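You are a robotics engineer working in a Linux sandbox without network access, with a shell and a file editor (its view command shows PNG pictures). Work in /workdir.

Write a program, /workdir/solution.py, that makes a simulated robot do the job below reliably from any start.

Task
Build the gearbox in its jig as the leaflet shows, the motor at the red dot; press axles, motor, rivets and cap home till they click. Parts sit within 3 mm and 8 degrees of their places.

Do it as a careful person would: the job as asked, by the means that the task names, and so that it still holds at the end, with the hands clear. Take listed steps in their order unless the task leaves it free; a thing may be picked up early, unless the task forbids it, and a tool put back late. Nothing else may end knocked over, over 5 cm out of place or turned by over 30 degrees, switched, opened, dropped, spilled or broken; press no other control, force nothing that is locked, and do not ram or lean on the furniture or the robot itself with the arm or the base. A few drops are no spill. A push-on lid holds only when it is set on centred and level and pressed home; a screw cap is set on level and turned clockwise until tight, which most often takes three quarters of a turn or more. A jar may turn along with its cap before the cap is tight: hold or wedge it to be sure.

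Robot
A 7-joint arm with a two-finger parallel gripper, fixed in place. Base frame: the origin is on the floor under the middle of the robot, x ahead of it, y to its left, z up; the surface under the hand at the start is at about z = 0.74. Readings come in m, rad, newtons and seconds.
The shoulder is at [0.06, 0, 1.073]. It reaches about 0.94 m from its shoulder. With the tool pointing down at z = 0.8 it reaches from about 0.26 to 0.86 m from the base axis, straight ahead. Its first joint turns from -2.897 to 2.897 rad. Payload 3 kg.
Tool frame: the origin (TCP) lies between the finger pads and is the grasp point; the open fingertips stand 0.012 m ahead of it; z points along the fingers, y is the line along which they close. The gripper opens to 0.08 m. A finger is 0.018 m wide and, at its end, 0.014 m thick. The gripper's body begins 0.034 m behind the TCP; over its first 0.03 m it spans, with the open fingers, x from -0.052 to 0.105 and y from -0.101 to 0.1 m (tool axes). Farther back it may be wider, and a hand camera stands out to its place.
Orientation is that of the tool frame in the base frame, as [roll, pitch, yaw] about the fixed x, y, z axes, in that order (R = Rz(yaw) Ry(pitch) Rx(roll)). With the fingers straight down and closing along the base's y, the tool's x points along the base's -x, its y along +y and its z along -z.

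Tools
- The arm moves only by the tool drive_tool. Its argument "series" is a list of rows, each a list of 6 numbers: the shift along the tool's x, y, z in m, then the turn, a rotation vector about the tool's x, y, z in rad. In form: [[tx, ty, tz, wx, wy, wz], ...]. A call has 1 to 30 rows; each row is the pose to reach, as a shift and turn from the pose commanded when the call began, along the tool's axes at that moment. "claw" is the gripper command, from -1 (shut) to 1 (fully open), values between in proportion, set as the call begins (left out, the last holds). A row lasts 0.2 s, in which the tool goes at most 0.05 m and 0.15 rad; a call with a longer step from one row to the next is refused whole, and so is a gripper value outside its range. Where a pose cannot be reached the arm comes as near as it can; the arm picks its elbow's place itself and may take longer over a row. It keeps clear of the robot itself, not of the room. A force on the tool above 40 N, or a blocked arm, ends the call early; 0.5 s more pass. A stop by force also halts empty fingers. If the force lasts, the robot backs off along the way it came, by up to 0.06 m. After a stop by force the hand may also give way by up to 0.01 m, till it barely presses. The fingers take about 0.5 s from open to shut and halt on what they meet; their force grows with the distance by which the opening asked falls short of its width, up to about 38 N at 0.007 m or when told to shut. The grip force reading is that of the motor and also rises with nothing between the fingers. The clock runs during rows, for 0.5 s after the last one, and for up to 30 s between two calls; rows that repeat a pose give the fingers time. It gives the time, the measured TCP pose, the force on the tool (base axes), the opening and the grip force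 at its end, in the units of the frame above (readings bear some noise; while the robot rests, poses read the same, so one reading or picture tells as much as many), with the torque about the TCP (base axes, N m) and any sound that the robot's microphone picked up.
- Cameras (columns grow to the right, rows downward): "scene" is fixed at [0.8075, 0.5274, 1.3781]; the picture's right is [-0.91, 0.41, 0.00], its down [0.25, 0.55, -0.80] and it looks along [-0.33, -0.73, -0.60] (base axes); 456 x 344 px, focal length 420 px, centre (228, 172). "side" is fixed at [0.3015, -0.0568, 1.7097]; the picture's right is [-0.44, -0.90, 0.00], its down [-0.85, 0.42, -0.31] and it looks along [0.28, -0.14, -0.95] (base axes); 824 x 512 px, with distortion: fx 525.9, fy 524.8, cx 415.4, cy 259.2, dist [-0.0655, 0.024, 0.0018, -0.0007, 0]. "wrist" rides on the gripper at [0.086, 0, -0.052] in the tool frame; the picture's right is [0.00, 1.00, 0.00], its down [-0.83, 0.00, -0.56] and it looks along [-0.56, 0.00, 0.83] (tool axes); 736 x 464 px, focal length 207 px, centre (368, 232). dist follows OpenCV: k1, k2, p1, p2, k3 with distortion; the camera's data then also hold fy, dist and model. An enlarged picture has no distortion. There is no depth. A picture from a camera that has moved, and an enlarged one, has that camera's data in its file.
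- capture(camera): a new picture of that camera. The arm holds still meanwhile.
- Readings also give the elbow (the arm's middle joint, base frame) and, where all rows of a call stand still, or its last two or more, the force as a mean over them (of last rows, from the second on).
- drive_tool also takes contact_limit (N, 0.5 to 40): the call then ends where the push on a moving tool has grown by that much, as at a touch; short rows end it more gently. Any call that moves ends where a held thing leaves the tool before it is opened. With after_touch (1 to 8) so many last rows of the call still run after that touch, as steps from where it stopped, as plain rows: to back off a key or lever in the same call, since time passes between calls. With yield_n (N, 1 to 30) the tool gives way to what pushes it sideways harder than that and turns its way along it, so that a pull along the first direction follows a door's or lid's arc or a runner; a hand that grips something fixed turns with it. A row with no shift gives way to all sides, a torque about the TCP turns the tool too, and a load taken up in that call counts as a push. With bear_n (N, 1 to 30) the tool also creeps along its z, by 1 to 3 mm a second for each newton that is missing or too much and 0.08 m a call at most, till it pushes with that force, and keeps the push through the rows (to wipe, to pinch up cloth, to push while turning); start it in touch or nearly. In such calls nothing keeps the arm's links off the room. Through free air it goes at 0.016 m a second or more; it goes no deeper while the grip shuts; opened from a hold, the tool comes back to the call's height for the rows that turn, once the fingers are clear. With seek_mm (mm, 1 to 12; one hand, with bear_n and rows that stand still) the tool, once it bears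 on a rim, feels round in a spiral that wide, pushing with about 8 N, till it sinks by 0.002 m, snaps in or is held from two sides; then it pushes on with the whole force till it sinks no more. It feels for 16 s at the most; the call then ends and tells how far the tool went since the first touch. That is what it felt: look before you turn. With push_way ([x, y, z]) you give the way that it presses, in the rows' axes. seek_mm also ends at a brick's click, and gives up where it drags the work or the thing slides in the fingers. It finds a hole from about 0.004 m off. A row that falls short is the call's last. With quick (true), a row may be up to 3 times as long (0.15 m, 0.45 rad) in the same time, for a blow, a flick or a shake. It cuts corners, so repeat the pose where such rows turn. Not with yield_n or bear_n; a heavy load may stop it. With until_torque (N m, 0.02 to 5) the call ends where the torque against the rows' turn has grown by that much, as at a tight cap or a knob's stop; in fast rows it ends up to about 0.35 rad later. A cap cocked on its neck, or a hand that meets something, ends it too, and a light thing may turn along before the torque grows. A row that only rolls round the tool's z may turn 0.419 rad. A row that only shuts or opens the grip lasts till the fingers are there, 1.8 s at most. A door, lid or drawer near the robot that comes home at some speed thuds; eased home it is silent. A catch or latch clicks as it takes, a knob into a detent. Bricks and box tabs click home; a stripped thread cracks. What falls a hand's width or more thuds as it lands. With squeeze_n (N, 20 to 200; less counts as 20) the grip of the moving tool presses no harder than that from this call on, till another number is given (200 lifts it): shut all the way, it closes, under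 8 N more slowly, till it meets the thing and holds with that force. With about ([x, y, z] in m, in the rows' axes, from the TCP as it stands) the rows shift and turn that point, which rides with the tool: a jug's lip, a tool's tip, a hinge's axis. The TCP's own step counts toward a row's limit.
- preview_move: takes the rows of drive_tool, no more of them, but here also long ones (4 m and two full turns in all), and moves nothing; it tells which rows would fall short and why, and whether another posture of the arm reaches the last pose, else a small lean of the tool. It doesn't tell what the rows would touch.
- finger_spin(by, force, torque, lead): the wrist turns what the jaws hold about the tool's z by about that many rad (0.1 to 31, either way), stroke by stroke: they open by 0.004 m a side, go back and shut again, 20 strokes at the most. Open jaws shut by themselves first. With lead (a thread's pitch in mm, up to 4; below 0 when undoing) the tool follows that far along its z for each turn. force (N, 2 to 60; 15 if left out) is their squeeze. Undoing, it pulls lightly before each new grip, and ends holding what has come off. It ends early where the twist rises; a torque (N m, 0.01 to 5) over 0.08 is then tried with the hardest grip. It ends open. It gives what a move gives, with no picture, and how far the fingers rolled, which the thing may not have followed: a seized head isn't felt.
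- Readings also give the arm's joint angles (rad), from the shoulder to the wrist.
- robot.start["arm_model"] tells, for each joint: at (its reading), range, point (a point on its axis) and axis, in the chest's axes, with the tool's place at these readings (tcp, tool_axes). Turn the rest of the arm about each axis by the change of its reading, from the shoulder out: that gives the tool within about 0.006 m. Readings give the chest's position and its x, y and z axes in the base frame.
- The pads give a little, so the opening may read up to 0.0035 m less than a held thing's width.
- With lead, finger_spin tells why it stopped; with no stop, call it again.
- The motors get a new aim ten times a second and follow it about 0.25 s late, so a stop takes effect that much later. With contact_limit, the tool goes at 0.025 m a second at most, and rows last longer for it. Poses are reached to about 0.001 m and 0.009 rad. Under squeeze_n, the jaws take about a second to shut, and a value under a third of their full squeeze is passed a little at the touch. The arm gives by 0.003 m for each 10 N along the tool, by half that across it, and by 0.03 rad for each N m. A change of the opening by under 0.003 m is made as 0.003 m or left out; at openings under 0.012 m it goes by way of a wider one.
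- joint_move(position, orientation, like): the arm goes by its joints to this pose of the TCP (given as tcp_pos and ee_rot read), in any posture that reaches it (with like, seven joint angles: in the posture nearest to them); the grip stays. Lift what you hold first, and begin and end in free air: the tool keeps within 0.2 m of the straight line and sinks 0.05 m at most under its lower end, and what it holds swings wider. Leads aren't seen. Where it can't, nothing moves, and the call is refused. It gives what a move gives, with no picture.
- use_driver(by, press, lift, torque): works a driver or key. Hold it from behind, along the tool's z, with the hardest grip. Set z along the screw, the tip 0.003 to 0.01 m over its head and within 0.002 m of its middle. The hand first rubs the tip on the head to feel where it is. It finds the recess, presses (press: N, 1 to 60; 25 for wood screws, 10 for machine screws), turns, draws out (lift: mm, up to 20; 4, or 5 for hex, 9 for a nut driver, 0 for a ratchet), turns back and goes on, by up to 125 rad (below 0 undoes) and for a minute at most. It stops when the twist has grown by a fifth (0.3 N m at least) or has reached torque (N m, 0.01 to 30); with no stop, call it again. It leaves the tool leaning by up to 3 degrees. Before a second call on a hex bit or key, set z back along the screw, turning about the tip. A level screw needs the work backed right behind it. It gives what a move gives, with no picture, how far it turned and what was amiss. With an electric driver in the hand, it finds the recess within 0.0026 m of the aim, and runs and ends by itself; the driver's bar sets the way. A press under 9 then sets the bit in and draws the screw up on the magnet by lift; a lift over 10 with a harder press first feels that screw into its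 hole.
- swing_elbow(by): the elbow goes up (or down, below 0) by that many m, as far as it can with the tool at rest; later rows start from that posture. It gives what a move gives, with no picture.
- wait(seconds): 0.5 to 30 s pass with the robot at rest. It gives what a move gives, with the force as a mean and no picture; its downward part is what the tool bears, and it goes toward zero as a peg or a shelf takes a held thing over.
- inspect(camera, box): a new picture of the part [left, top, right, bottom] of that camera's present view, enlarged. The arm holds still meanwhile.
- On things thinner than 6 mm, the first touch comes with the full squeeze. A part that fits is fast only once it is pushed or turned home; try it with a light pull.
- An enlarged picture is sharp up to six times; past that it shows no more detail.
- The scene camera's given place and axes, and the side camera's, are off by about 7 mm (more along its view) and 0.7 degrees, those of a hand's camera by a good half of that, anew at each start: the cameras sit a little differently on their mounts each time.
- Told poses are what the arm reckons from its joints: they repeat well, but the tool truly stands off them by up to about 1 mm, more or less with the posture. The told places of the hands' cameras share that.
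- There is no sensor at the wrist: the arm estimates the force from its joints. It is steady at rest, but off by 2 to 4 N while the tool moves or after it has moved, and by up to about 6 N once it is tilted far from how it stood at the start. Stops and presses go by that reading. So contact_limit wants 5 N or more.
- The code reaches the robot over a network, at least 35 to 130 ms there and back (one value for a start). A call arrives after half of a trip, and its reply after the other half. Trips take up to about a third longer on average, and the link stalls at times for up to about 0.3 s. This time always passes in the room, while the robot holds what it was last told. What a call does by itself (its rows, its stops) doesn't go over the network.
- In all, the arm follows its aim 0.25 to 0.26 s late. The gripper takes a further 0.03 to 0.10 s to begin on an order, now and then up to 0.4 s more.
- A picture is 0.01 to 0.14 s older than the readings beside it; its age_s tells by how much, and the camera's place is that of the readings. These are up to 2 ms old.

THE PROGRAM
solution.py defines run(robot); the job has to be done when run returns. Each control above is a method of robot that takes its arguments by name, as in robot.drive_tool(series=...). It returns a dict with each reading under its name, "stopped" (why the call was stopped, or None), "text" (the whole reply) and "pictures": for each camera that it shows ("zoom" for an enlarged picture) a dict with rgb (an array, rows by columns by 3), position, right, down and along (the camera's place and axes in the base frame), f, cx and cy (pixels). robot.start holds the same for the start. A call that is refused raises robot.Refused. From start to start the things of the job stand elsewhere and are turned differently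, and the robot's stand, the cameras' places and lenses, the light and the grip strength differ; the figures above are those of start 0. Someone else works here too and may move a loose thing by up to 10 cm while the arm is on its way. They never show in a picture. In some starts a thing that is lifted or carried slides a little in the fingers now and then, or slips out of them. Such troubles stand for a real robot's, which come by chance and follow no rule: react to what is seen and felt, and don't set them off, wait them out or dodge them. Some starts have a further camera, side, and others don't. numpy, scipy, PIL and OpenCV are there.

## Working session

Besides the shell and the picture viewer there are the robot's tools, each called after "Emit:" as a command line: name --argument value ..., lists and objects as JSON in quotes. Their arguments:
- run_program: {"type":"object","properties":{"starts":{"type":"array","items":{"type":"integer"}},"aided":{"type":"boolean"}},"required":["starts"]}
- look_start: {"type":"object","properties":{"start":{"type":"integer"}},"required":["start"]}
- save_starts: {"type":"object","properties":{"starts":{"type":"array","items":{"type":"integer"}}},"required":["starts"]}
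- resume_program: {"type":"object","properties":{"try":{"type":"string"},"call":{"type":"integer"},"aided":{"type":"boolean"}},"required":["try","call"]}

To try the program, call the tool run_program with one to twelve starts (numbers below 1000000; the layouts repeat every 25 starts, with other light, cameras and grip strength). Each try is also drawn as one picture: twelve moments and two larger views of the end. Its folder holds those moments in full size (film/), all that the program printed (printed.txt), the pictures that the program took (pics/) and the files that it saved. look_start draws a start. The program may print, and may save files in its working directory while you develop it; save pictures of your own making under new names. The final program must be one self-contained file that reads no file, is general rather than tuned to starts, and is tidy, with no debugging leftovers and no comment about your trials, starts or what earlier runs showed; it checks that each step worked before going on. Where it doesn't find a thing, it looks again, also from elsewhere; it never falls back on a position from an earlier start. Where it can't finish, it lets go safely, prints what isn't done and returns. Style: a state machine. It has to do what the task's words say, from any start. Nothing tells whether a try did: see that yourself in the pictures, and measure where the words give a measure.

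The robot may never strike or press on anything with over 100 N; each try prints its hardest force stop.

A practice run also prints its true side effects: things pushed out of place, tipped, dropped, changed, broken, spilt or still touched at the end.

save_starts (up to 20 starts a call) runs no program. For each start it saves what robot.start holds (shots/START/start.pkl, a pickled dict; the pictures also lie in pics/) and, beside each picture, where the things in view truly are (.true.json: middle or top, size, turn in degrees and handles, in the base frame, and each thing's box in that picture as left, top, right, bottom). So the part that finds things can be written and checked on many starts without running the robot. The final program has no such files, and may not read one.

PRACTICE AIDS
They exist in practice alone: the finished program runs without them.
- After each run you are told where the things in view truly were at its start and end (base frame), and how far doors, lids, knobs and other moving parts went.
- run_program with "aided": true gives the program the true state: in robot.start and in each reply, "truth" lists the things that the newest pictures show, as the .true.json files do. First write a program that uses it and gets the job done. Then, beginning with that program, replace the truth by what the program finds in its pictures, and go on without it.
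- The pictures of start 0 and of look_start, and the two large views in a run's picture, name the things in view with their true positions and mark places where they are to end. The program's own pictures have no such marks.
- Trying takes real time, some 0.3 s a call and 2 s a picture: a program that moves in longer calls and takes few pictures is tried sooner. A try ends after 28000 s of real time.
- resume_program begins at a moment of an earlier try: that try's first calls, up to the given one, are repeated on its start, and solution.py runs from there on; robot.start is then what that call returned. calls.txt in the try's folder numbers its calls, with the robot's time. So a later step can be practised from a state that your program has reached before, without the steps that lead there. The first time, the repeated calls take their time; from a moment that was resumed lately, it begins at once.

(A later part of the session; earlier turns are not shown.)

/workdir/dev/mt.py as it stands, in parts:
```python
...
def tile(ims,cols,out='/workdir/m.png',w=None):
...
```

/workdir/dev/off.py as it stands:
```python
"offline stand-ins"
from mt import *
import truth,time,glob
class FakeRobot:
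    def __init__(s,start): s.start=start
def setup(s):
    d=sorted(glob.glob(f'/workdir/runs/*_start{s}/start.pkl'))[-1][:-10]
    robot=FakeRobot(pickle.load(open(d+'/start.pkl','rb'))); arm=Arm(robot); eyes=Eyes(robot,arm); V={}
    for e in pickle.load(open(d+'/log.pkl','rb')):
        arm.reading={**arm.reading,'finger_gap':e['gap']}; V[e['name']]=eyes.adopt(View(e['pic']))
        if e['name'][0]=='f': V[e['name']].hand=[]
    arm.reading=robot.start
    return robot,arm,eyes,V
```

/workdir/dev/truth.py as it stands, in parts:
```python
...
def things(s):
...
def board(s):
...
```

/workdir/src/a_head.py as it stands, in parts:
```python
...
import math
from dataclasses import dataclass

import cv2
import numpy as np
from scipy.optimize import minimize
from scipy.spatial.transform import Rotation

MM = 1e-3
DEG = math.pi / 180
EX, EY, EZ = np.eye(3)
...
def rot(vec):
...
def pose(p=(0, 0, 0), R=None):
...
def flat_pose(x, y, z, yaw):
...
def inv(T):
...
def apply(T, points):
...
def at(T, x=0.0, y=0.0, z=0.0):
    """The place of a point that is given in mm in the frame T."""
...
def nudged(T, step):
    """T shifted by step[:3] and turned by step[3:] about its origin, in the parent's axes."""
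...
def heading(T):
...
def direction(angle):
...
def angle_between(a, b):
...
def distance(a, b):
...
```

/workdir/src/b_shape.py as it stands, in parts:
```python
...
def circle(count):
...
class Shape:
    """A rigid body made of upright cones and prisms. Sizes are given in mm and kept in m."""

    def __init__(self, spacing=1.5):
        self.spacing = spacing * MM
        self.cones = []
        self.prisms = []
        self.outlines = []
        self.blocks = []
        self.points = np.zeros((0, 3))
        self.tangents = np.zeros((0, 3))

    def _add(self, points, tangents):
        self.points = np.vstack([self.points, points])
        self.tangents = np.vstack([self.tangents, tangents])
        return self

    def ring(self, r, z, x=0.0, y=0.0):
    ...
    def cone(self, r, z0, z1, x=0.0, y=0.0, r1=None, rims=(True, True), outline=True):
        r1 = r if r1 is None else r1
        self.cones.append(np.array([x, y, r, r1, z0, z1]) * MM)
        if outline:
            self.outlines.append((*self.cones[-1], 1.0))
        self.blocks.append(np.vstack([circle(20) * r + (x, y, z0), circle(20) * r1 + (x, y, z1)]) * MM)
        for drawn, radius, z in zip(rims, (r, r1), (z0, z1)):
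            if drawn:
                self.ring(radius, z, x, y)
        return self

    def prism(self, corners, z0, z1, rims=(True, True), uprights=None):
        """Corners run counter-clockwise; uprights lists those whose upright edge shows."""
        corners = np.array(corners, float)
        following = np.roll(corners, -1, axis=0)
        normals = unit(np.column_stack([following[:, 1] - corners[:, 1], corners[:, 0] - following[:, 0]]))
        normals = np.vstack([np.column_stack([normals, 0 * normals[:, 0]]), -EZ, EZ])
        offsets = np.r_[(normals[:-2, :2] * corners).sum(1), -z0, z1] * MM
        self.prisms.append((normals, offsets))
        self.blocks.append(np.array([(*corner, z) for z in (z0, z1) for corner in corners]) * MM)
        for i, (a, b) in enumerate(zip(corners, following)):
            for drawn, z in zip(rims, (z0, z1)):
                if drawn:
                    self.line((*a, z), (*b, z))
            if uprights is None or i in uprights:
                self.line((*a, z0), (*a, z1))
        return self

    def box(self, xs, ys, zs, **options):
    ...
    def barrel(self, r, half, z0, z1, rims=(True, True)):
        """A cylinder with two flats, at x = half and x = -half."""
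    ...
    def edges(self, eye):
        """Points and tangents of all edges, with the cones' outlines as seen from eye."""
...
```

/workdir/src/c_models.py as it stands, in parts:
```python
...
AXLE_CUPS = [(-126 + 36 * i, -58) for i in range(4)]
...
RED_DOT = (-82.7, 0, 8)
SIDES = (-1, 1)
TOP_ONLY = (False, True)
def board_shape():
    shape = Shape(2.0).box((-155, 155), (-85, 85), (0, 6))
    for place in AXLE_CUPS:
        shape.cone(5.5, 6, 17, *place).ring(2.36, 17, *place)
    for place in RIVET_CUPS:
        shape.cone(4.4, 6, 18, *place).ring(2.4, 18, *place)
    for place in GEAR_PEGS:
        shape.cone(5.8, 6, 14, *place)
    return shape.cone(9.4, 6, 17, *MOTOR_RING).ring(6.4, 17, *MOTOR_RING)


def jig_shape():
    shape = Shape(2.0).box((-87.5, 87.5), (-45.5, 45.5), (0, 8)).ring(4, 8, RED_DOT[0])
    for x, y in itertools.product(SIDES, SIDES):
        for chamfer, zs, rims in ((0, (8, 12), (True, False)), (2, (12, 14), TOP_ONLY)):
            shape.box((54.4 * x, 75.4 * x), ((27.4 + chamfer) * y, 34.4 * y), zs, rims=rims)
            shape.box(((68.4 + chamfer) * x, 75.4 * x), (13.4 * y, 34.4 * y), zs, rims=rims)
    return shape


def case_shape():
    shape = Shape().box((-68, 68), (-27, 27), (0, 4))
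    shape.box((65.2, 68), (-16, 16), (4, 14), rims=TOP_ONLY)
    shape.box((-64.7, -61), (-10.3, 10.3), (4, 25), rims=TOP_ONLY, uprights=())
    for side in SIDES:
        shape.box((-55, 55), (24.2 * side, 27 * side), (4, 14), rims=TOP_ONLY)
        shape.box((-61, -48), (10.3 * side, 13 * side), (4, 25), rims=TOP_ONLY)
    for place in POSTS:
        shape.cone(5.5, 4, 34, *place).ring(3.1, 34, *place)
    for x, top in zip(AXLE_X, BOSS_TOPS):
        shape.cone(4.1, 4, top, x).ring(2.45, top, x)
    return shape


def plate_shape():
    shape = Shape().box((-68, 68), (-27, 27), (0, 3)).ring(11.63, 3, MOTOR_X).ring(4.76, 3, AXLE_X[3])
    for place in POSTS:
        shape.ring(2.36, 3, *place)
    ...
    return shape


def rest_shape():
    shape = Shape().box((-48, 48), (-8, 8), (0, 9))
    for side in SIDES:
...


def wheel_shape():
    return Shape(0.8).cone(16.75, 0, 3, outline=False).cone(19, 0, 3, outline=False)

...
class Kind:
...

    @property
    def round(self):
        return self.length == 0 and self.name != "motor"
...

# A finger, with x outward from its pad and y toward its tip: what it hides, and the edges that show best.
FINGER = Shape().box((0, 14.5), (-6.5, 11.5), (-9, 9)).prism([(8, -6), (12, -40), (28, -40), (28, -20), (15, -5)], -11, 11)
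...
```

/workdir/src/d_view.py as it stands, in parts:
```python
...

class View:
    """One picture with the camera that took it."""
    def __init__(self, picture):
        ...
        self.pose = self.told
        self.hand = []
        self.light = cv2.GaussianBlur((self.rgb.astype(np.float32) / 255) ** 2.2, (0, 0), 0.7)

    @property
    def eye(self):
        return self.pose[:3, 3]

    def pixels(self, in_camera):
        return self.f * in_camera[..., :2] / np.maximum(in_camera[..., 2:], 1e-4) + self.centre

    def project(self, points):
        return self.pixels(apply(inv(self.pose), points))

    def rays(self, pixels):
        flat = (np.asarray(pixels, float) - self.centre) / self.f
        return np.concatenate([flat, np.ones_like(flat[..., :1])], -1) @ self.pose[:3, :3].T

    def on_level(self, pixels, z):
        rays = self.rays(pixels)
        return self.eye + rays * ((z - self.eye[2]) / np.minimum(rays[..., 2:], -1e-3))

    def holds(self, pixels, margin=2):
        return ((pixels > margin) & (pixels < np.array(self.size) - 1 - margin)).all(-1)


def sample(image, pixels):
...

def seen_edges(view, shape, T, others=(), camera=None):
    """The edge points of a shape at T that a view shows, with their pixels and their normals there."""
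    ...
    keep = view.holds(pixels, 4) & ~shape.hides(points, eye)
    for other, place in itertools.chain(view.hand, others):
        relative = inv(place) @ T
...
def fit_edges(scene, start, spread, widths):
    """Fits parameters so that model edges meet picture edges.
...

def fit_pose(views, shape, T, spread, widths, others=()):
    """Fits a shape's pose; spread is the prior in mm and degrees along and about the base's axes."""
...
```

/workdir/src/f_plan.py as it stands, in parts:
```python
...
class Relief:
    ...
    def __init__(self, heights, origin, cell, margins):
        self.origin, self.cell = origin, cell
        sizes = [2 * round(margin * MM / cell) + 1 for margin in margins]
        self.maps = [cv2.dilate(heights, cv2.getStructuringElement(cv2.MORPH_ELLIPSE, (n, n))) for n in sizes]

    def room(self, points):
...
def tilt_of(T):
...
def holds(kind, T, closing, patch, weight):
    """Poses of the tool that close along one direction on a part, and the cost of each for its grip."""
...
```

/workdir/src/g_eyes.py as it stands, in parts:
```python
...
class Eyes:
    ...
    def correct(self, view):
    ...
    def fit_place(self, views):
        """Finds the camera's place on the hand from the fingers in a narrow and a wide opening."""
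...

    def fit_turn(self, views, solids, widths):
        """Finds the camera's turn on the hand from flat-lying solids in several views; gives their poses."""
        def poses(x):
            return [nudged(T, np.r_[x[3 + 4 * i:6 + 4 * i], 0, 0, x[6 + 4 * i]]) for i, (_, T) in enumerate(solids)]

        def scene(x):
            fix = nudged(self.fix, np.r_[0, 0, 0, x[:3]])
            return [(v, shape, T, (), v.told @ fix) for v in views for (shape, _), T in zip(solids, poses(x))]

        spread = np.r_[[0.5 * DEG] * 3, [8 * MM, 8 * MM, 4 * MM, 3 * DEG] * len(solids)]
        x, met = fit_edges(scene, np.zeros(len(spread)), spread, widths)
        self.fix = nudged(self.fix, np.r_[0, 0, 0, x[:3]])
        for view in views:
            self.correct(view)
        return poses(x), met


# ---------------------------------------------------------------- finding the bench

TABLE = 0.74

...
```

View /workdir/m.png

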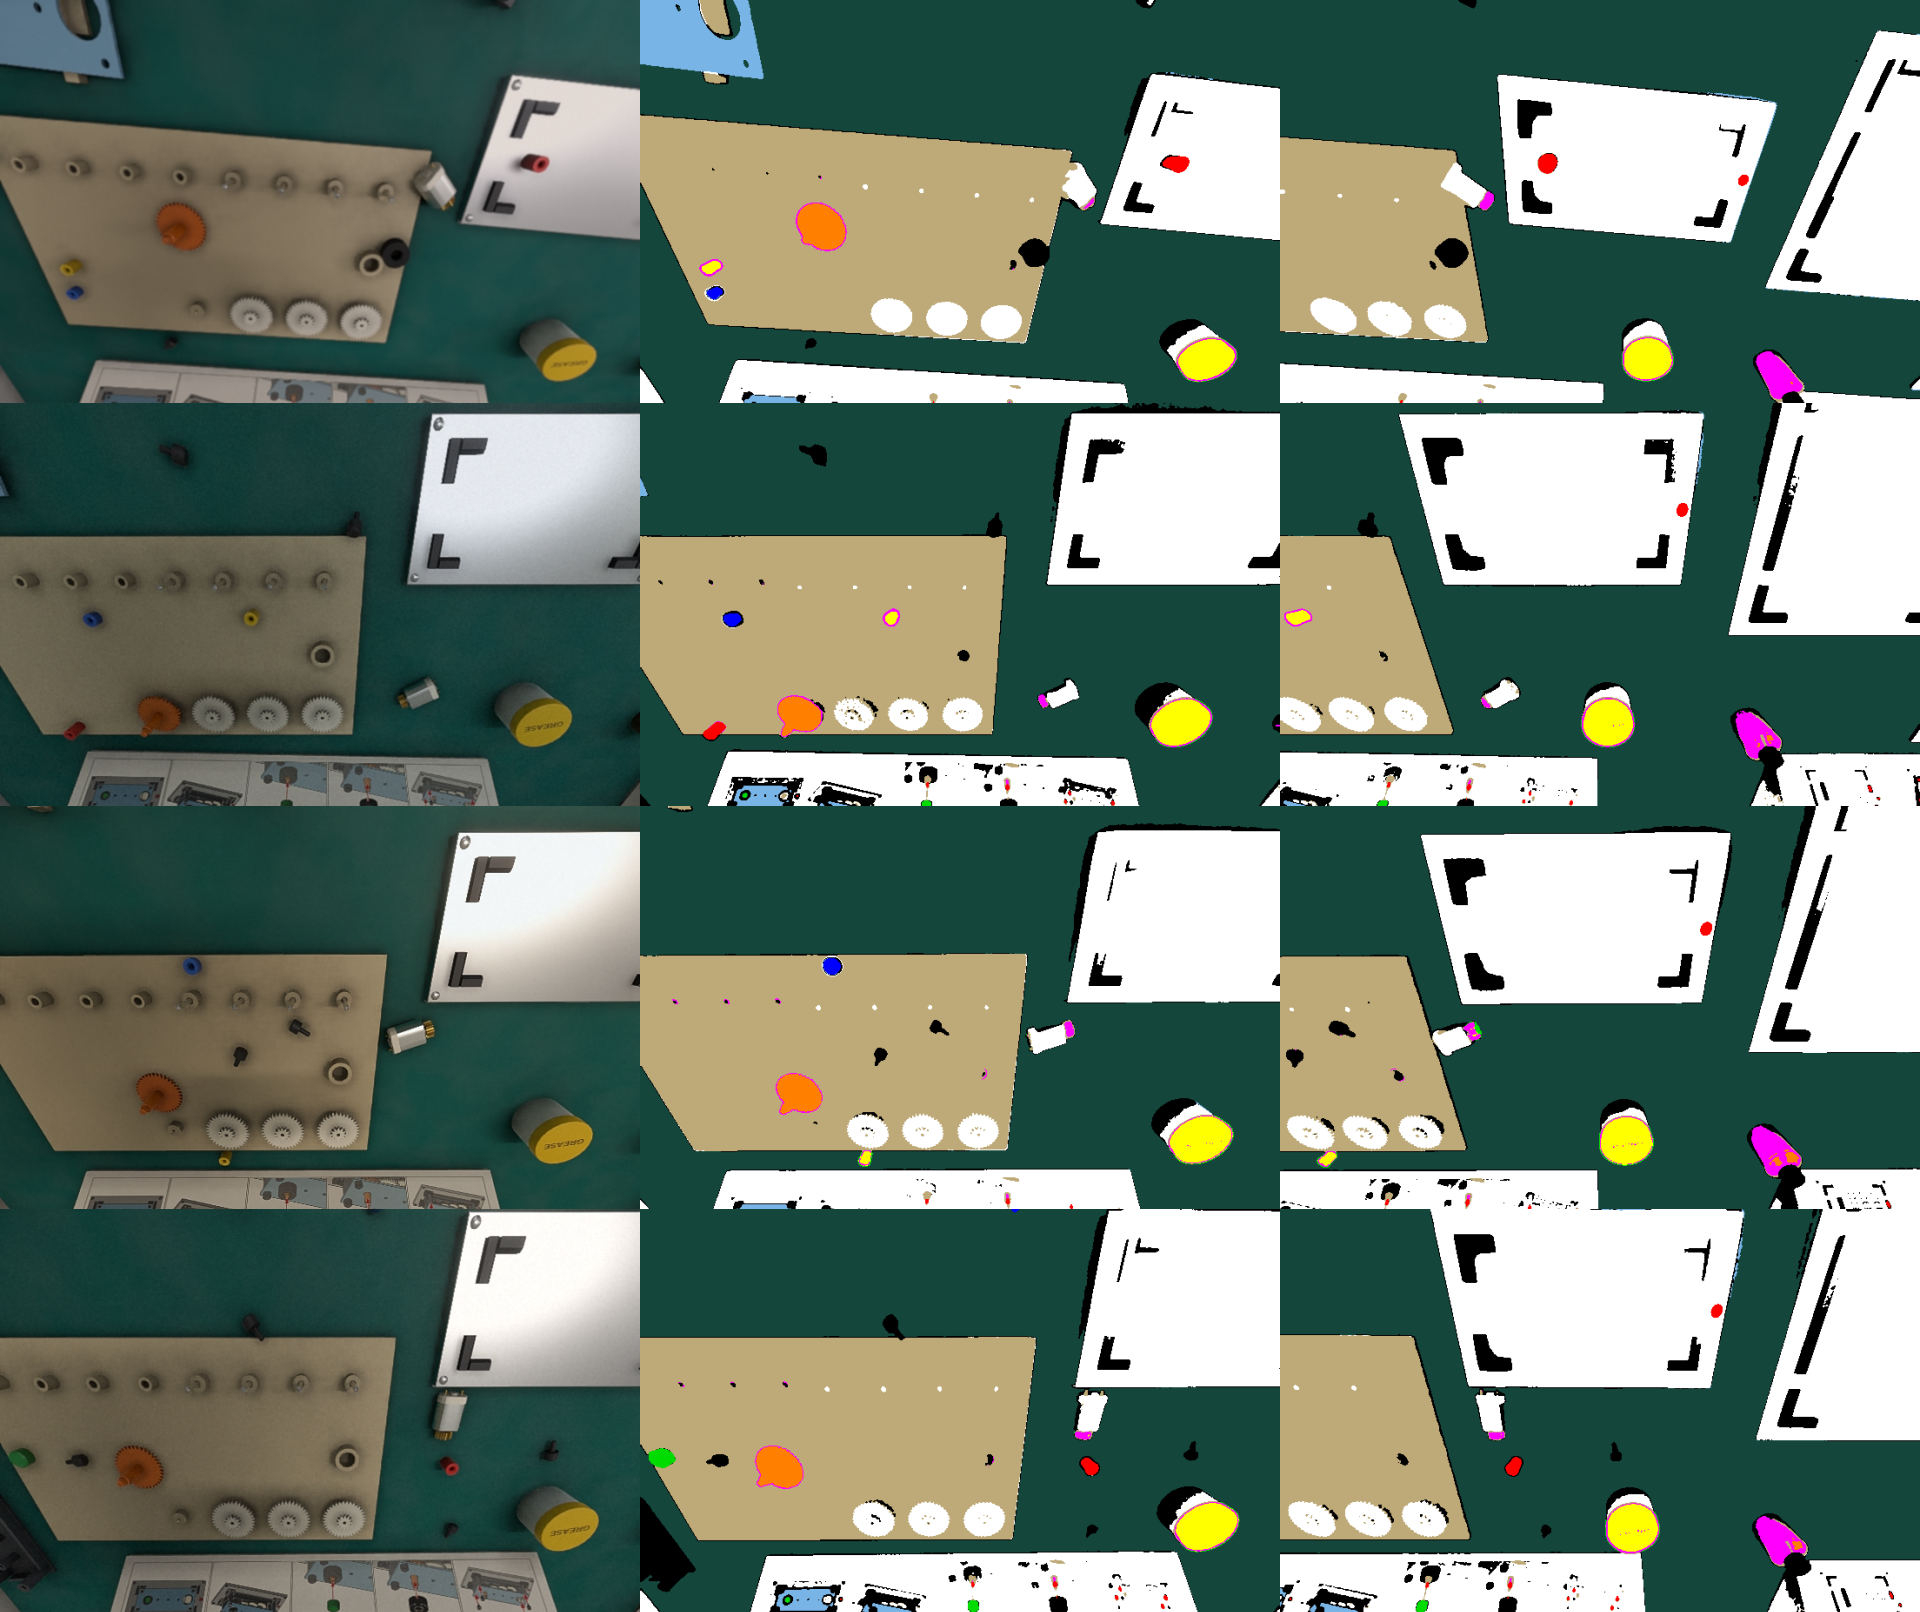

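```bash
cd /workdir && python - <<'EOF'
import re
def sub(f,a,b,n=1):
    s=open(f).read(); assert s.count(a)>=1,(f,a); open(f,'w').write(s.replace(a,b) if n==0 else s.replace(a,b,n))
sub('src/a_head.py','from scipy.optimize import minimize\n','from scipy import fft, ndimage\n')
sub('src/a_head.py','from dataclasses import dataclass\n','from dataclasses import dataclass\nfrom functools import cached_property\n')
f='src/b_shape.py'
sub(f,'''    def __init__(self, spacing=1.5):
        self.spacing = spacing * MM
''','''    def __init__(self, spacing=1.5, *colours):
        self.spacing = spacing * MM
        self.brush = colours
        self.colours = []
''')
sub(f,'''    def _add(self, points, tangents):''','''    def paint(self, *colours):
        """Sets the colours in which the next blocks may show."""
        self.brush = colours
        return self

    def _block(self, corners):
        self.blocks.append(np.array(corners) * MM)
        self.colours.append(self.brush)

    def _add(self, points, tangents):''')
sub(f,'self.blocks.append(np.vstack([circle(20) * r + (x, y, z0), circle(20) * r1 + (x, y, z1)]) * MM)','self._block(np.vstack([circle(20) * r + (x, y, z0), circle(20) * r1 + (x, y, z1)]))')
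sub(f,'self.blocks.append(np.array([(*corner, z) for z in (z0, z1) for corner in corners]) * MM)','self._block([(*corner, z) for z in (z0, z1) for corner in corners])')
sub(f,'''    @property
    def corners''','''    @cached_property
    def corners''')
f='src/c_models.py'
sub(f,'Shape(2.0).box((-155','Shape(2.0, "beige").box((-155')
sub(f,'return shape.cone(9.4, 6, 17','return shape.paint("beige", "dark").cone(9.4, 6, 17')
sub(f,'shape = Shape(2.0).box((-87.5, 87.5), (-45.5, 45.5), (0, 8)).ring(4, 8, RED_DOT[0])','shape = Shape(2.0, "pale").box((-87.5, 87.5), (-45.5, 45.5), (0, 8))\n    shape.paint("red").cone(4, 7, 8, RED_DOT[0], rims=TOP_ONLY, outline=False).paint("dark", "pale")')
sub(f,'shape = Shape().box((-68, 68), (-27, 27), (0, 4))','shape = Shape(1.5, "dark").box((-68, 68), (-27, 27), (0, 4))')
sub(f,'shape = Shape().box((-68, 68), (-27, 27), (0, 3))','shape = Shape(1.5, "sky").box((-68, 68), (-27, 27), (0, 3))')
sub(f,'shape = Shape().box((-48, 48)','shape = Shape(1.5, "beige").box((-48, 48)')
s=open(f).read(); i=s.index('def wheel_shape'); j=s.index('# A finger')
s=s[:i]+'''def wheel_shape(colour):
    return Shape(0.8, colour).cone(16.75, 0, 3, outline=False).cone(19, 0, 3, outline=False)


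def motor_shape():
    shape = Shape(0.7, "pale", "dark").barrel(10.1, 7.2, 7, 26.7).barrel(10.1, 7.2, 26.7, 31.7, rims=TOP_ONLY)
    return shape.cone(3, 31.7, 33.5).paint("brass", "yellow").cone(4.6, 0, 6.5, rims=(False, False), outline=False)


@dataclass(eq=False)
class Kind:
    """A sort of thing. Its z points up in the gearbox, from its underside."""
    name: str
    shape: Shape
    height: float = 0.0
    width: float = 0.0      # between the pads
    band: tuple = ()        # the stretch of z that the pads may hold
    length: float = 0.0     # of the flat sides that the pads hold; 0 for a small part
    shelf: float = 0.0      # the top of a wheel that the fingers must stay above
    flips: bool = False     # alike at both ends

    @property
    def round(self):
        return self.length == 0 and self.name != "motor"

    @cached_property
    def radius(self):
        """Of the ball about its middle that holds it, in m."""
        return float(np.linalg.norm(self.shape.corners - EZ * self.height / 2 * MM, axis=1).max())


@dataclass(eq=False)
class Thing:
    kind: Kind
    pose: np.ndarray

    @property
    def middle(self):
        return at(self.pose, z=self.kind.height / 2)

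    @property
    def solid(self):
        return self.kind.shape, self.pose

    @property
    def blocks(self):
        return [apply(self.pose, block) for block in self.kind.shape.blocks]


def sleeve(colour, height):
    shape = Shape(0.5, colour).cone(4.5, 0, height).ring(1.7, 0).ring(1.7, height)
    return Kind(colour + " sleeve", shape, height, 9, (0, height), flips=True)


BOARD, JIG, REST = Kind("board", board_shape()), Kind("jig", jig_shape()), Kind("plate rest", rest_shape())
CASE = Kind("case", case_shape(), 34, 54, (1, 14), length=110)
PLATE = Kind("plate", plate_shape(), 3, 54, (0, 3), length=136)
AXLE = Kind("axle", Shape(0.6, "pale").cone(1.5, 0.7, 31.3).ring(0.8, 32).ring(0.8, 0), 32, 3, (1, 31), flips=True)
GEAR = Kind("white gear", wheel_shape("pale").cone(4.75, 3, 7.5, outline=False).ring(7, 7.5).ring(1.7, 7.5),
            7.5, 10.5, (3, 7.5), shelf=3)
OUTPUT = Kind("output gear", wheel_shape("orange").cone(3.9, 3, 27).cone(2.5, 27, 33), 33, 7.8, (3, 27), shelf=3)
MOTOR = Kind("motor", motor_shape(), 32, 20, (8, 31.5))
SLEEVES = [sleeve("red", 16), sleeve("yellow", 12), sleeve("blue", 8)]
RIVET = Kind("rivet", Shape(0.5, "dark").cone(1.8, 0.6, 9).cone(4.75, 9, 15.4), 16, 9.5, (9, 16))
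ROLLER = Kind("roller", Shape(0.8, "dark").cone(10.9, 0, 12).ring(4.6, 0).ring(4.6, 12), 12, 21, (0, 12), flips=True)
CAP = Kind("cap", Shape(0.6, "green").cone(7, 0, 8).cone(7, 8, 9, r1=6, rims=TOP_ONLY).ring(2.7, 0), 9, 14, (0, 8.5))

'''+s[j:]
open(f,'w').write(s)

f='src/d_view.py'
sub(f,'''class View:''','''# The usual ln(red / green), ln(blue / green) and brightness of each colour, then how widely each varies.
COLOURS = (
    ("mat", -0.83, -0.10, 65, 0.22, 0.13, 0.55),
    ("mat", -0.42, -0.10, 75, 0.13, 0.08, 0.40),
    ("beige", 0.11, -0.26, 130, 0.07, 0.08, 0.42),
    ("beige", 0.15, -0.32, 55, 0.08, 0.09, 0.35),
    ("pale", 0.02, -0.08, 160, 0.07, 0.07, 0.40),
    ("dark", 0.0, -0.03, 38, 0.15, 0.11, 0.42),
    ("sky", -0.27, 0.11, 144, 0.08, 0.07, 0.35),
    ("orange", 0.73, -1.15, 170, 0.17, 0.35, 0.50),
    ("red", 1.15, -0.10, 150, 0.35, 0.17, 0.50),
    ("yellow", 0.18, -1.35, 165, 0.09, 0.35, 0.45),
    ("brass", 0.25, -0.75, 140, 0.08, 0.20, 0.50),
    ("blue", -0.55, 0.59, 130, 0.20, 0.18, 0.50),
    ("green", -0.88, -0.68, 95, 0.25, 0.16, 0.45))
BOARD_RGB = (160, 144, 113)


def chroma(rgb):
    """Logarithms of red and of blue over green, and the brightness."""
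    logs = np.log(rgb.astype(np.float32) + 4)
    return logs[..., 0] - logs[..., 1], logs[..., 2] - logs[..., 1], rgb.max(-1)


def fill_hull(image, pixels, value=1):
    outline = cv2.convexHull(np.round(np.clip(pixels, -1e4, 1e4) * 16).astype(np.int32))
    cv2.fillConvexPoly(image, outline, value, shift=4)


def disc(radius):
    return cv2.getStructuringElement(cv2.MORPH_ELLIPSE, (2 * round(radius) + 1,) * 2)


class View:''')
sub(f,'''        self.hand = []
        self.light = cv2.GaussianBlur((self.rgb.astype(np.float32) / 255) ** 2.2, (0, 0), 0.7)
''','''        self.hand = []
        self.gains = np.ones(3, np.float32)

    @cached_property
    def light(self):
        return cv2.GaussianBlur((self.rgb.astype(np.float32) / 255) ** 2.2, (0, 0), 0.7)

    @cached_property
    def labels(self):
        red, blue, bright = chroma(cv2.GaussianBlur(self.rgb.astype(np.float32), (0, 0), 0.9) * self.gains)
        level = np.log(bright + 1)
        return np.argmin([((red - r) / dr) ** 2 + ((blue - b) / db) ** 2 + ((level - math.log(v)) / dv) ** 2
                          + 2 * math.log(dr * db * dv) for _, r, b, v, dr, db, dv in COLOURS], 0).astype(np.uint8)

    def mask(self, *colours):
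        return np.array([row[0] in colours for row in COLOURS], np.float32)[self.labels]

    def covered(self, blocks, grow=1):
        """Which pixels some convex blocks cover."""
        image = np.zeros(self.size[::-1], np.uint8)
        for block in blocks:
            if ((block - self.eye) @ self.pose[:3, 2]).min() > 5 * MM:
                fill_hull(image, self.project(block))
        return cv2.dilate(image, disc(grow)) > 0
''')
sub('src/f_plan.py','''        sizes = [2 * round(margin * MM / cell) + 1 for margin in margins]
        self.maps = [cv2.dilate(heights, cv2.getStructuringElement(cv2.MORPH_ELLIPSE, (n, n))) for n in sizes]
''','''        self.maps = [cv2.dilate(heights, disc(margin * MM / cell)) for margin in margins]
''')
f='src/g_eyes.py'
s=open(f).read(); i=s.index('\n\n# ---------------------------------------------------------------- finding the bench'); open(f,'w').write(s[:i])
sub(f,'''    def fit_turn(self, views, solids, widths):
        """Finds the camera's turn on the hand from flat-lying solids in several views; gives their poses."""
        def poses(x):
            return [nudged(T, np.r_[x[3 + 4 * i:6 + 4 * i], 0, 0, x[6 + 4 * i]]) for i, (_, T) in enumerate(solids)]

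        def scene(x):
            fix = nudged(self.fix, np.r_[0, 0, 0, x[:3]])
            return [(v, shape, T, (), v.told @ fix) for v in views for (shape, _), T in zip(solids, poses(x))]

        spread = np.r_[[0.5 * DEG] * 3, [8 * MM, 8 * MM, 4 * MM, 3 * DEG] * len(solids)]
        x, met = fit_edges(scene, np.zeros(len(spread)), spread, widths)
        self.fix = nudged(self.fix, np.r_[0, 0, 0, x[:3]])
        for view in views:
            self.correct(view)
        return poses(x), met
''','''    def fit_turn(self, views, things, widths):
        """Finds the camera's turn on the hand from things that lie flat, and corrects their poses."""
        def poses(x):
            return [nudged(thing.pose, np.r_[step[:3], 0, 0, step[3]]) for thing, step in zip(things, x[3:].reshape(-1, 4))]

        def scene(x):
            fix = nudged(self.fix, np.r_[0, 0, 0, x[:3]])
            return [(v, thing.kind.shape, T, (), v.told @ fix) for thing, T in zip(things, poses(x)) for v in views]

        spread = np.r_[[0.5 * DEG] * 3, [8 * MM, 8 * MM, 4 * MM, 3 * DEG] * len(things)]
        x, met = fit_edges(scene, np.zeros(len(spread)), spread, widths)
        self.fix = nudged(self.fix, np.r_[0, 0, 0, x[:3]])
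        for thing, T in zip(things, poses(x)):
            thing.pose = T
        for view in views:
            self.correct(view)
        return met

    def balance(self, views, board):
        """Sets the colour gains from the board's known colour."""
        points = grid(board.pose, (-140, 140), (-40, 30), 4, 6)
        seen = np.vstack([sample(v.rgb, v.project(points))[v.holds(v.project(points))] for v in views])
        self.gains[:] = BOARD_RGB / np.median(seen, axis=0)
''')
EOF
cat > src/h_find.py <<'EOF'


# ---------------------------------------------------------------- finding large things

TABLE = 0.74
FIELD = (-560, 360), (-520, 260)        # the part of the bench that is searched, in mm from the board


def grid(T, xs, ys, cell, z=0.0):
    """Points over a rectangle that is given in mm in the frame T."""
    x, y = np.meshgrid(np.arange(*xs, cell), np.arange(*ys, cell))
    return apply(T, np.dstack([x, y, 0 * x + z]) * MM)


def shares(views, masks, points):
    """In what share of the views that show them the points lie in the masks."""
    total, count = 0.0, 0.01
    for view, mask in zip(views, masks):
        pixels = view.project(points)
        shown = view.holds(pixels)
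        total, count = total + shown * sample(mask.astype(np.float32), pixels), count + shown
    return (total / count).astype(np.float32)


def best_rectangle(inside, around, halves, cell, step):
    """Where a rectangle best fills one map and is framed by another: score, row and column, angle."""
    reach = int((math.hypot(*halves) + 30) / cell)
    x, y = np.meshgrid(*[np.arange(-reach, reach + 1) * cell] * 2)
    best = (-np.inf,)
    for angle in np.arange(0, 180, step) * DEG:
        outside = np.maximum(np.abs(x * math.cos(angle) + y * math.sin(angle)) - halves[0],
                             np.abs(y * math.cos(angle) - x * math.sin(angle)) - halves[1])
        score = sum(cv2.filter2D(values, -1, (kernel / kernel.sum()).astype(np.float32), borderType=cv2.BORDER_CONSTANT)
                    for values, kernel in ((inside, outside < 0), (around, (outside > 0) & (outside < 20))))
        best = max(best, (float(score.max()), np.unravel_index(score.argmax(), score.shape), angle))
    return best


def spot_board(views, frame, xs, ys, cell, step):
    """The beige board on its green mat, with its y pointing away from the robot: a score up to 2 and a pose."""
    points = grid(frame, xs, ys, cell, 4)
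    colours = [chroma(view.rgb) for view in views]
    beige = shares(views, [(r > -0.03) & (r < 0.3) & (b > -0.5) & (b < -0.12) & (v > 60) for r, b, v in colours], points)
    mat = shares(views, [(r < -0.45) & (b > -0.35) & (b < 0.15) for r, b, _ in colours], points)
    score, index, angle = best_rectangle(1.2 * beige, 0.8 * (mat - beige), (155, 85), cell, step)
    x, y, _ = points[index]
    angle += heading(frame)
    return score, flat_pose(x, y, TABLE, angle + math.pi * (np.cross(direction(angle), (x, y, 0))[2] < 0))


def spot_slab(kind, views, board, others):
    """The jig, the case or the plate: the share of its edges that were met, and its pose."""
    level, rise = {JIG: (8, 0), CASE: (8, 0), PLATE: (12, 9)}[kind]
    points = grid(board, *FIELD, 3, level)
    inside = shares(views, [evidence(view, kind.shape.colours[0], others) > 0 for view in views], points)
    _, index, angle = best_rectangle(inside, -inside, kind.shape.corners.max(0)[:2] / MM, 3, 4)
    fits = []
    for turn in (0, math.pi):
        T = flat_pose(*points[index][:2], board[2, 3] + rise * MM, heading(board) + angle + turn)
        T, _ = fit_pose(views, kind.shape, T, (6, 6, 6, 0.01, 0.01, 5), (4, 2.5, 1.5))
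        lean = 0.01 if kind is JIG else 3
        T, met = fit_pose(views, kind.shape, T, (2, 2, 2, lean, lean, 2), (1.5, 1, 0.6, 0.4))
        dot = shares(views, [view.mask("red") for view in views], at(T, *RED_DOT)[None, None]).item() if kind is JIG else 0
        fits.append((met + dot, met, T))
    return max(fits, key=lambda fit: fit[0])[1:]


def clutter_heights(views, board, things):
    """How high everything stands that is not of the kit, in m over 4 mm cells of the field."""
    points = grid(board, *FIELD, 4)
    y = apply(inv(board), points)[..., 1] / MM
    blocks = [block for thing in things for block in thing.blocks]
    ground = [cv2.medianBlur(view.mask("mat"), 3) + view.covered(blocks, 4) > 0 for view in views]
    seen = shares(views, [np.ones(view.size[::-1]) for view in views], points) > 0
    free = shares(views, ground, points) > 0.15
    blocked = cv2.morphologyEx((~free).astype(np.uint8), cv2.MORPH_OPEN, disc(2)) > 0
    heights = np.where(blocked, 400.0, 0)
    for z in range(120, 0, -6):
        heights[blocked & (shares(views, ground, points + EZ * z * MM) > 0.15)] = z
    broad = cv2.dilate(cv2.morphologyEx(blocked.astype(np.uint8), cv2.MORPH_OPEN, disc(11)), disc(4)) * blocked > 0
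    bench = np.zeros(free.shape, np.uint8)
    fill_hull(bench, np.argwhere(cv2.erode((shares(views, [v.mask("mat") for v in views], points) > 0.6) * np.uint8(1), disc(2)))[:, ::-1])
    bench = cv2.dilate(bench, disc(2)) > 0
    rows, columns = np.indices(free.shape) - ndimage.distance_transform_edt(~bench, return_distances=False, return_indices=True)
    beyond = cv2.dilate((~bench & seen & (columns > np.abs(rows))).astype(np.uint8), disc(4)) > 0
    behind = np.cumsum(broad & (y > -100), axis=0) * 4 / math.tan(LEAFLET_LEAN)
    heights = np.where(broad, np.where(y > 85, np.minimum(behind + 4, 400), 20), np.minimum(heights, 120))
    heights[blocked & (beyond | ~seen & (columns > np.abs(rows)))] = 400
    return (heights * MM).astype(np.float32)


# ---------------------------------------------------------------- finding small parts

PATCH = 96


def evidence(view, colours, others, centre=None):
    """1 where a view shows the colours and -1 where not; 0 where other things explain either."""
    alike, before = [], []
    for thing in others:
        for block, shown in zip(thing.blocks, thing.kind.shape.colours):
            if set(shown) & set(colours):
                alike.append(block)
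            if centre is not None and block[:, 2].max() > centre[2] - 3 * MM and \
                    np.linalg.norm((block - view.eye)[:, :2], axis=1).min() < distance(centre[:2], view.eye[:2]):
                before.append(block)
    hand = [apply(T, block) for shape, T in view.hand if shape is FINGER for block in shape.blocks]
    mask = view.mask(*colours)
    return mask * ~view.covered(alike + hand, 2) - (1 - mask) * ~view.covered(before + hand)


class Patch:
    """A small square of a view round a place, in which poses of a part are scored by its colours and edges."""

    def __init__(self, view, kind, centre, reach, others):
        self.view, self.kind, self.centre = view, kind, centre
        self.cell = (2 * (kind.radius + reach) + 6 * MM) / PATCH
        self.scale = (centre - view.eye) @ view.pose[:3, 2] / (view.f * self.cell)
        self.origin = view.project(centre) - PATCH / 2 / self.scale
        self.paints = sorted(set(kind.shape.colours))
        layers = []
        for colours in self.paints:
            shown = self.cut(evidence(view, colours, others, centre))
            layers += [shown, np.maximum(shown, 0)]
        level = np.log(self.cut(view.light, cv2.BORDER_REPLICATE) + 0.004)
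        dx, dy = (cv2.Sobel(level, -1, *order) / 8 for order in ((1, 0), (0, 1)))
        power = (dx ** 2 + dy ** 2).sum(2)
        weight = 1 / (power + 0.002 + 4 * np.percentile(power, 30))
        layers += [cv2.GaussianBlur(part.sum(2) * weight, (0, 0), 0.8) for part in (dx ** 2 - dy ** 2, 2 * dx * dy)]
        self.layers = np.array(layers, np.float32)
        self.spectra = fft.rfft2(self.layers)

    def cut(self, image, border=cv2.BORDER_CONSTANT):
        if self.scale < 0.7:
            image = cv2.blur(image, (2 * int(0.5 / self.scale) + 1,) * 2)
        warp = np.column_stack([np.eye(2), -self.origin]) * self.scale
        return cv2.warpAffine(image, warp, (PATCH, PATCH), borderMode=border)

    def pixels(self, points):
        return (self.view.project(points) - self.origin) * self.scale

    def kernels(self, T):
        shape = self.kind.shape
        drawn = np.zeros((PATCH, PATCH), np.uint8)
        blocks = [(apply(T, block), colours) for block, colours in zip(shape.blocks, shape.colours)]
        for block, colours in sorted(blocks, key=lambda b: -distance(b[0].mean(0), self.view.eye)):
            fill_hull(drawn, self.pixels(block), 1 + self.paints.index(colours))
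        weights = np.array([(drawn == i + 1).sum() for i in range(len(self.paints))]) ** 0.5
        kernels = []
        for i, weight in enumerate(weights):
            inside = (drawn == i + 1).astype(np.uint8)
            rim = cv2.dilate(inside, disc(3 * MM / self.cell)) - inside
            share = 1 / (max(weight, 1) * max(weights.sum(), 1))
            kernels += [inside * share, rim * -share]
        _, pixels, normals = seen_edges(self.view, shape, T, hand=False)
        cells = np.round((pixels - self.origin) * self.scale).astype(int).clip(0, PATCH - 1) @ (1, PATCH)
        for part in (normals[:, 0] ** 2 - normals[:, 1] ** 2, 2 * normals[:, 0] * normals[:, 1]):
            kernels.append(np.bincount(cells, part, PATCH ** 2).reshape(PATCH, PATCH) / (len(cells) + 1))
        return np.array(kernels, np.float32)

    def colour_score(self, T):
        return float((self.kernels(T) * self.layers)[:-2].sum())

    def shifts(self, points):
        """For places of the part's middle, the indices into what scores() gives."""
        return np.round(self.pixels(points) - PATCH / 2).astype(int) % PATCH @ (1, PATCH)

    def scores(self, T):
        return fft.irfft2((self.spectra * fft.rfft2(self.kernels(T)).conj()).sum(0), (PATCH, PATCH)).ravel()


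def attitudes(kind, leaning):
    """Turns in which a part may rest, each with a penalty for being unusual."""
    for tilt in np.arange(0, 91 if kind.flips else 181, 22.5 if leaning else 90):
        count = max(round((24 if tilt == 90 else 16) * math.sin(tilt * DEG)), 1 if kind.round else 12)
        rolls = (0, 60, 120) if leaning and not kind.round and 0 < tilt < 180 else (0,)
        for turn, roll in itertools.product(np.arange(count) * 2 * math.pi / count, rolls):
            if turn < math.pi or not (kind.flips and tilt == 90):
                yield rot(EZ * turn) @ rot(EY * tilt * DEG) @ rot(EZ * roll * DEG), 0.04 * (tilt % 90 != 0) + 0.04 * (roll != 0)


def about_middle(kind, middle, R):
    return pose(middle - R[:, 2] * kind.height / 2 * MM, R)


def identify(kind, centre, views, others, floor, expected=None, close=True):
    """How a small part rests near a place: a score up to 1, and its pose."""
    reach = (12 if close else 8) * MM + 0.4 * kind.radius
    others = [thing for thing in others if thing.kind.length or thing.kind is BOARD or thing.kind is JIG
              or distance(thing.middle, centre) < 0.1]
    patches = [Patch(view, kind, centre, reach, others) for view in views]
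    steps = np.arange(-reach, reach, patches[0].cell * 1.5)
    places = centre + np.stack(np.meshgrid(steps, steps, steps), -1).reshape(-1, 3)
    places = places[np.linalg.norm(places - centre, axis=1) < reach]
    shifts = [patch.shifts(places) for patch in patches]
    guesses = []
    for R, penalty in attitudes(kind, close):
        T = about_middle(kind, centre, R)
        score = sum(patch.scores(T)[index] for patch, index in zip(patches, shifts)) / len(patches) - penalty
        score -= places[:, 2] < centre[2] + floor - apply(T, kind.shape.corners)[:, 2].min() - 3 * MM
        guesses.append((score.max(), about_middle(kind, places[score.argmax()], R)))
    guesses.sort(key=lambda guess: -guess[0])
    if not close:
        return guesses[0][0] / 1.6, guesses[0][1]
    starts = [] if expected is None else [expected]
    for _, T in guesses:
        if len(starts) < 5 and all(angle_between(T[:3, 2], other[:3, 2]) > 25 * DEG or other is expected for other in starts):
            starts.append(T)
    solids = [thing.solid for thing in others]
    fits = []
    for T in starts:
        T, met = fit_part(views, kind, T, (2, 2, 2, 12, 12, 12), (1.2, 0.8, 0.5, 0.35, 0.25), solids)
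        fits.append((0.6 * met + 0.4 * np.mean([patch.colour_score(T) for patch in patches]), T))
    return max(fits, key=lambda fit: fit[0])


def likely_places(kind, views, board, others, allowed, count):
    """The places where the views agree best on a part's colours."""
    colours = kind.shape.colours[0]
    masks = [evidence(view, colours, others) > 0 for view in views]
    size = {AXLE: 1.5, GEAR: 12, OUTPUT: 12}.get(kind, 0.3 * min(kind.width, kind.height))
    levels = (2, 8, 14) if kind is AXLE else (5, 11, 17, 25)
    maps = []
    for z in levels:
        share = shares(views, masks, grid(board, *FIELD, 1.5, z))
        score = cv2.GaussianBlur(share ** 2, (0, 0), size / 1.5) - 0.8 * cv2.GaussianBlur(share, (0, 0), kind.radius / MM)
        if kind is MOTOR:
            brass = shares(views, [evidence(view, kind.shape.colours[-1], others) > 0 for view in views], grid(board, *FIELD, 1.5, z))
            score = np.maximum(score, cv2.GaussianBlur(brass ** 2, (0, 0), 1.5) - cv2.GaussianBlur(brass, (0, 0), 8))
        maps.append(score * cv2.resize(allowed.astype(np.uint8), score.shape[::-1], interpolation=cv2.INTER_NEAREST))
    best, level = np.max(maps, 0), np.argmax(maps, 0)
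    for _ in range(count):
        row, column = np.unravel_index(best.argmax(), best.shape)
        if best[row, column] < 0.08:
            return
        yield at(board, FIELD[0][0] + 1.5 * column, FIELD[1][0] + 1.5 * row, levels[level[row, column]])
        cv2.circle(best, (int(column), int(row)), round(kind.radius / MM / 1.5) + 1, 0, -1)


def nearest_views(views, point, count):
    shown = [view for view in views if view.holds(view.project(point), 15)]
    return sorted(shown, key=lambda view: distance(view.eye, point))[:count]
EOF
python - <<'EOF'
def sub(f,a,b,n=1):
    s=open(f).read(); assert s.count(a)>=1,(f,a); open(f,'w').write(s.replace(a,b,n))
f='/workdir/src/d_view.py'
sub(f,'def seen_edges(view, shape, T, others=(), camera=None):','def seen_edges(view, shape, T, others=(), camera=None, hand=True):')
sub(f,'itertools.chain(view.hand, others)','itertools.chain(view.hand if hand else (), others)')
open(f,'a').write('''

def fit_part(views, kind, T, spread, widths, others=()):
    """Like fit_pose, with the turns taken about the part's middle."""
    spread = np.r_[np.array(spread[:3]) * MM, np.array(spread[3:]) * DEG]
    middle = pose(EZ * kind.height / 2 * MM)

    def placed(x):
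        return nudged(T @ middle, x) @ inv(middle)

    x, met = fit_edges(lambda x: [(v, kind.shape, placed(x), others, v.pose) for v in views], np.zeros(6), spread, widths)
    return placed(x), met
''')
s=open(f).read(); i=s.index('def fit_pose'); j=s.index('def fit_part'); s=s[:i]+s[j:]
s=s.replace('"""Like fit_pose, with the turns taken about the part\'s middle."""','"""Fits a thing\'s pose; spread is the prior in mm and degrees along and about the base\'s axes."""').replace('def fit_part','def fit_pose')
open(f,'w').write(s)
f='/workdir/src/h_find.py'; s=open(f).read().replace('fit_part(','fit_pose(').replace('fit_pose(views, kind.shape,','fit_pose(views, kind,'); open(f,'w').write(s)
sub('/workdir/src/c_models.py','SIDES = (-1, 1)','LEAFLET_LEAN = 28 * DEG\nSIDES = (-1, 1)')
EOF
python build.py && cat > dev/t14.py <<'EOF'
from off import *
ims=[]
for s in map(int,sys.argv[1:]):
    robot,arm,eyes,V=setup(s); sv=[V[f's{i}'] for i in range(9)]; fv=[V['f16'],V['f70']]; t=time.time()
    m=eyes.fit_place(fv); [eyes.correct(v) for v in sv]
    sc,B=spot_board([View(robot.start['pictures']['scene'])],flat_pose(0,0,TABLE,0),(-1000,1000),(-1000,1000),10,5)
    sc2,B=spot_board(sv,B,(-260,260),(-200,200),3,2)
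    B,m1=fit_pose(sv,BOARD,B,(5,5,3,.01,.01,2),(4,2.5,1.5)); board=Thing(BOARD,B)
    m2=eyes.fit_turn(sv,[board],(2,1.2,.8,.5)); eyes.balance(sv,board); things=[board]; ms=[]
    for k in (JIG,CASE,PLATE):
        mm,T=spot_slab(k,sv,board.pose,things); things.append(Thing(k,T)); ms.append(mm)
    eyes.fit_place(fv); m3=eyes.fit_turn(sv,things,(1,.6,.4,.3))
    P=things[-1].pose; things.append(Thing(REST,flat_pose(*P[:2,3],board.pose[2,3],heading(P))))
    print(s,np.round([m,sc,sc2,m1,m2,*ms,m3],2),round(time.time()-t,1))
    for c in AXLE_CUPS: things.append(Thing(AXLE,board.pose@pose(np.r_[c,6]*MM)))
    H=clutter_heights(sv,board.pose,things); allowed=cv2.erode(np.uint8((H==0)|(H<.119)&(H!=np.float32(.02))),disc(1))>0
    for kind,n in [(OUTPUT,1),(GEAR,3),(MOTOR,1),(ROLLER,1),(CAP,1),*[(k,1) for k in SLEEVES],(RIVET,4)]:
        F=[identify(kind,p,nearest_views(sv,p,3),things,board.pose[2,3],close=False) for p in likely_places(kind,sv,board.pose,things,allowed,n+3) if nearest_views(sv,p,3)]
        F.sort(key=lambda f:-f[0]); out=[]
        for sc,T in F[:n]:
            th=Thing(kind,T); things.append(th)
            tt=min(truth.things(s),key=lambda t:distance(t['centre'],th.middle)); out.append(f"{tt['name'].split()[-1]} {distance(tt['centre'],th.middle)*1000:.1f}mm t{tilt_of(T)/DEG:.0f}/{tt['tilt']}")
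        print('  ',kind.name,np.round([f[0] for f in F],2),out)
    H=clutter_heights(sv,board.pose,things); print(round(time.time()-t,1))
    P=grid(board.pose,*FIELD,2,5); im=np.dstack([shares(sv,[v.rgb[...,c] for v in sv],P) for c in (2,1,0)]).astype(np.uint8)
    for th in things[1:]:
        for b in th.blocks:
            px=(apply(inv(board.pose),b)[:,:2]*1000-[FIELD[0][0],FIELD[1][0]])/2; cv2.polylines(im,[cv2.convexHull(np.int32(px*16))],True,(255,0,255),1,cv2.LINE_AA,4)
    ims+=[im[::-1],cv2.applyColorMap(np.uint8(np.clip(cv2.resize(H,im.shape[1::-1],interpolation=0)/.15,0,1)*255),cv2.COLORMAP_TURBO)[::-1]]
tile(ims,4)
EOF
cd dev && python t14.py 100 101 102 110
```

```text
100 [0.79 1.41 1.66 0.73 0.63 0.7  0.6  0.74 0.65] 4.4
   output gear [0.97 0.42 0.28] ['gear 2.9mm t0/0']
   white gear [0.95 0.66 0.63] ['gear 4.1mm t180/0', 'rivet 75.5mm t180/90', 'rivet 62.7mm t180/90']
   motor [ 0.39  0.38  0.23 -0.1 ] ['gear 9.1mm t90/0']
   roller [ 0.79 -0.1  -0.15 -0.17] ['roller 1.2mm t0/0']
   cap [0.97 0.9  0.62] ['cap 1.8mm t0/0']
   red sleeve [0.97 0.95] ['sleeve 1.2mm t0/0']
   yellow sleeve [0.71 0.26 0.22 0.14] ['sleeve 2.3mm t0/0']
   blue sleeve [0.97 0.83 0.75 0.12] ['sleeve 1.8mm t0/0']
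   rivet [0.57 0.46 0.38 0.26 0.21 0.21 0.2 ] ['rivet 0.5mm t90/90', 'rivet 0.5mm t90/90', 'rivet 0.5mm t90/90', 'rivet 106.0mm t90/90']
12.2
101 [0.88 1.64 1.75 0.79 0.72 0.77 0.69 0.81 0.73] 4.2
   output gear [0.89 0.61 0.52 0.38] ['gear 2.5mm t0/0']
   white gear [0.8  0.64 0.62 0.6  0.59 0.57] ['gear 3.8mm t180/0', 'motor 115.4mm t90/90', 'sleeve 46.6mm t180/0']
   motor [ 0.66  0.36  0.3  -0.3 ] ['motor 1.5mm t90/90']
   roller [0.95 0.76 0.43 0.34] ['roller 0.9mm t0/0']
   cap [1.02 0.96 0.88 0.33] ['cap 2.0mm t0/0']
   red sleeve [1.02 0.92 0.85 0.4 ] ['sleeve 1.2mm t0/0']
   yellow sleeve [0.56 0.22 0.22 0.13] ['sleeve 0.3mm t0/0']
   blue sleeve [1.   0.9  0.83] ['gear 91.8mm t0/0']
   rivet [0.61 0.57 0.53 0.49 0.49 0.15] ['rivet 0.9mm t90/90', 'rivet 1.4mm t90/90', 'rivet 0.4mm t90/90', 'rivet 248.3mm t90/90']
12.0
102 [0.83 1.72 1.79 0.83 0.75 0.8  0.72 0.83 0.76] 4.4
   output gear [ 0.88  0.57  0.28 -0.2 ] ['gear 1.5mm t0/0']
   white gear [0.63 0.61 0.59 0.59 0.58 0.54] ['gear 157.7mm t90/0', 'sleeve 135.0mm t180/0', 'gear 120.8mm t180/0']
   motor [0.57 0.25 0.16 0.11] ['motor 0.8mm t90/90']
   roller [0.89 0.57 0.39 0.12] ['roller 0.9mm t0/0']
   cap [1.04 1.03 0.79 0.26] ['cap 0.9mm t0/0']
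   red sleeve [0.99] ['sleeve 0.9mm t0/0']
   yellow sleeve [0.77 0.24 0.22 0.18] ['sleeve 1.3mm t0/0']
   blue sleeve [0.93] ['sleeve 0.4mm t0/0']
   rivet [0.52 0.38 0.35 0.32 0.29 0.25 0.21] ['sleeve 358.3mm t90/0', 'rivet 78.7mm t90/90', 'rivet 69.5mm t90/90', 'roller 150.8mm t90/0']
12.5
110 [0.87 1.27 1.73 0.81 0.74 0.74 0.66 0.86 0.75] 4.2
   output gear [0.87 0.56 0.45 0.29] ['gear 2.6mm t0/0']
   white gear [0.61 0.59 0.59 0.58 0.57 0.56] ['rivet 87.0mm t90/90', 'gear 112.6mm t90/0', 'plate 244.4mm t180/0']
   motor [ 0.63  0.48  0.22 -0.27] ['motor 1.2mm t90/90']
   roller [0.88 0.15 0.14 0.09] ['roller 1.2mm t0/0']
   cap [1.03 0.98 0.66] ['cap 1.0mm t0/0']
   red sleeve [ 0.97  0.96  0.88 -0.18] ['sleeve 1.2mm t0/0']
   yellow sleeve [0.72 0.22 0.21 0.17] ['sleeve 1.9mm t0/0']
   blue sleeve [0.96 0.93] ['sleeve 1.9mm t0/0']
   rivet [0.47 0.41 0.41 0.4  0.33 0.28] ['rivet 2.0mm t90/90', 'case 52.9mm t90/0', 'case 50.0mm t90/0', 'case 55.8mm t90/0']
12.4
```

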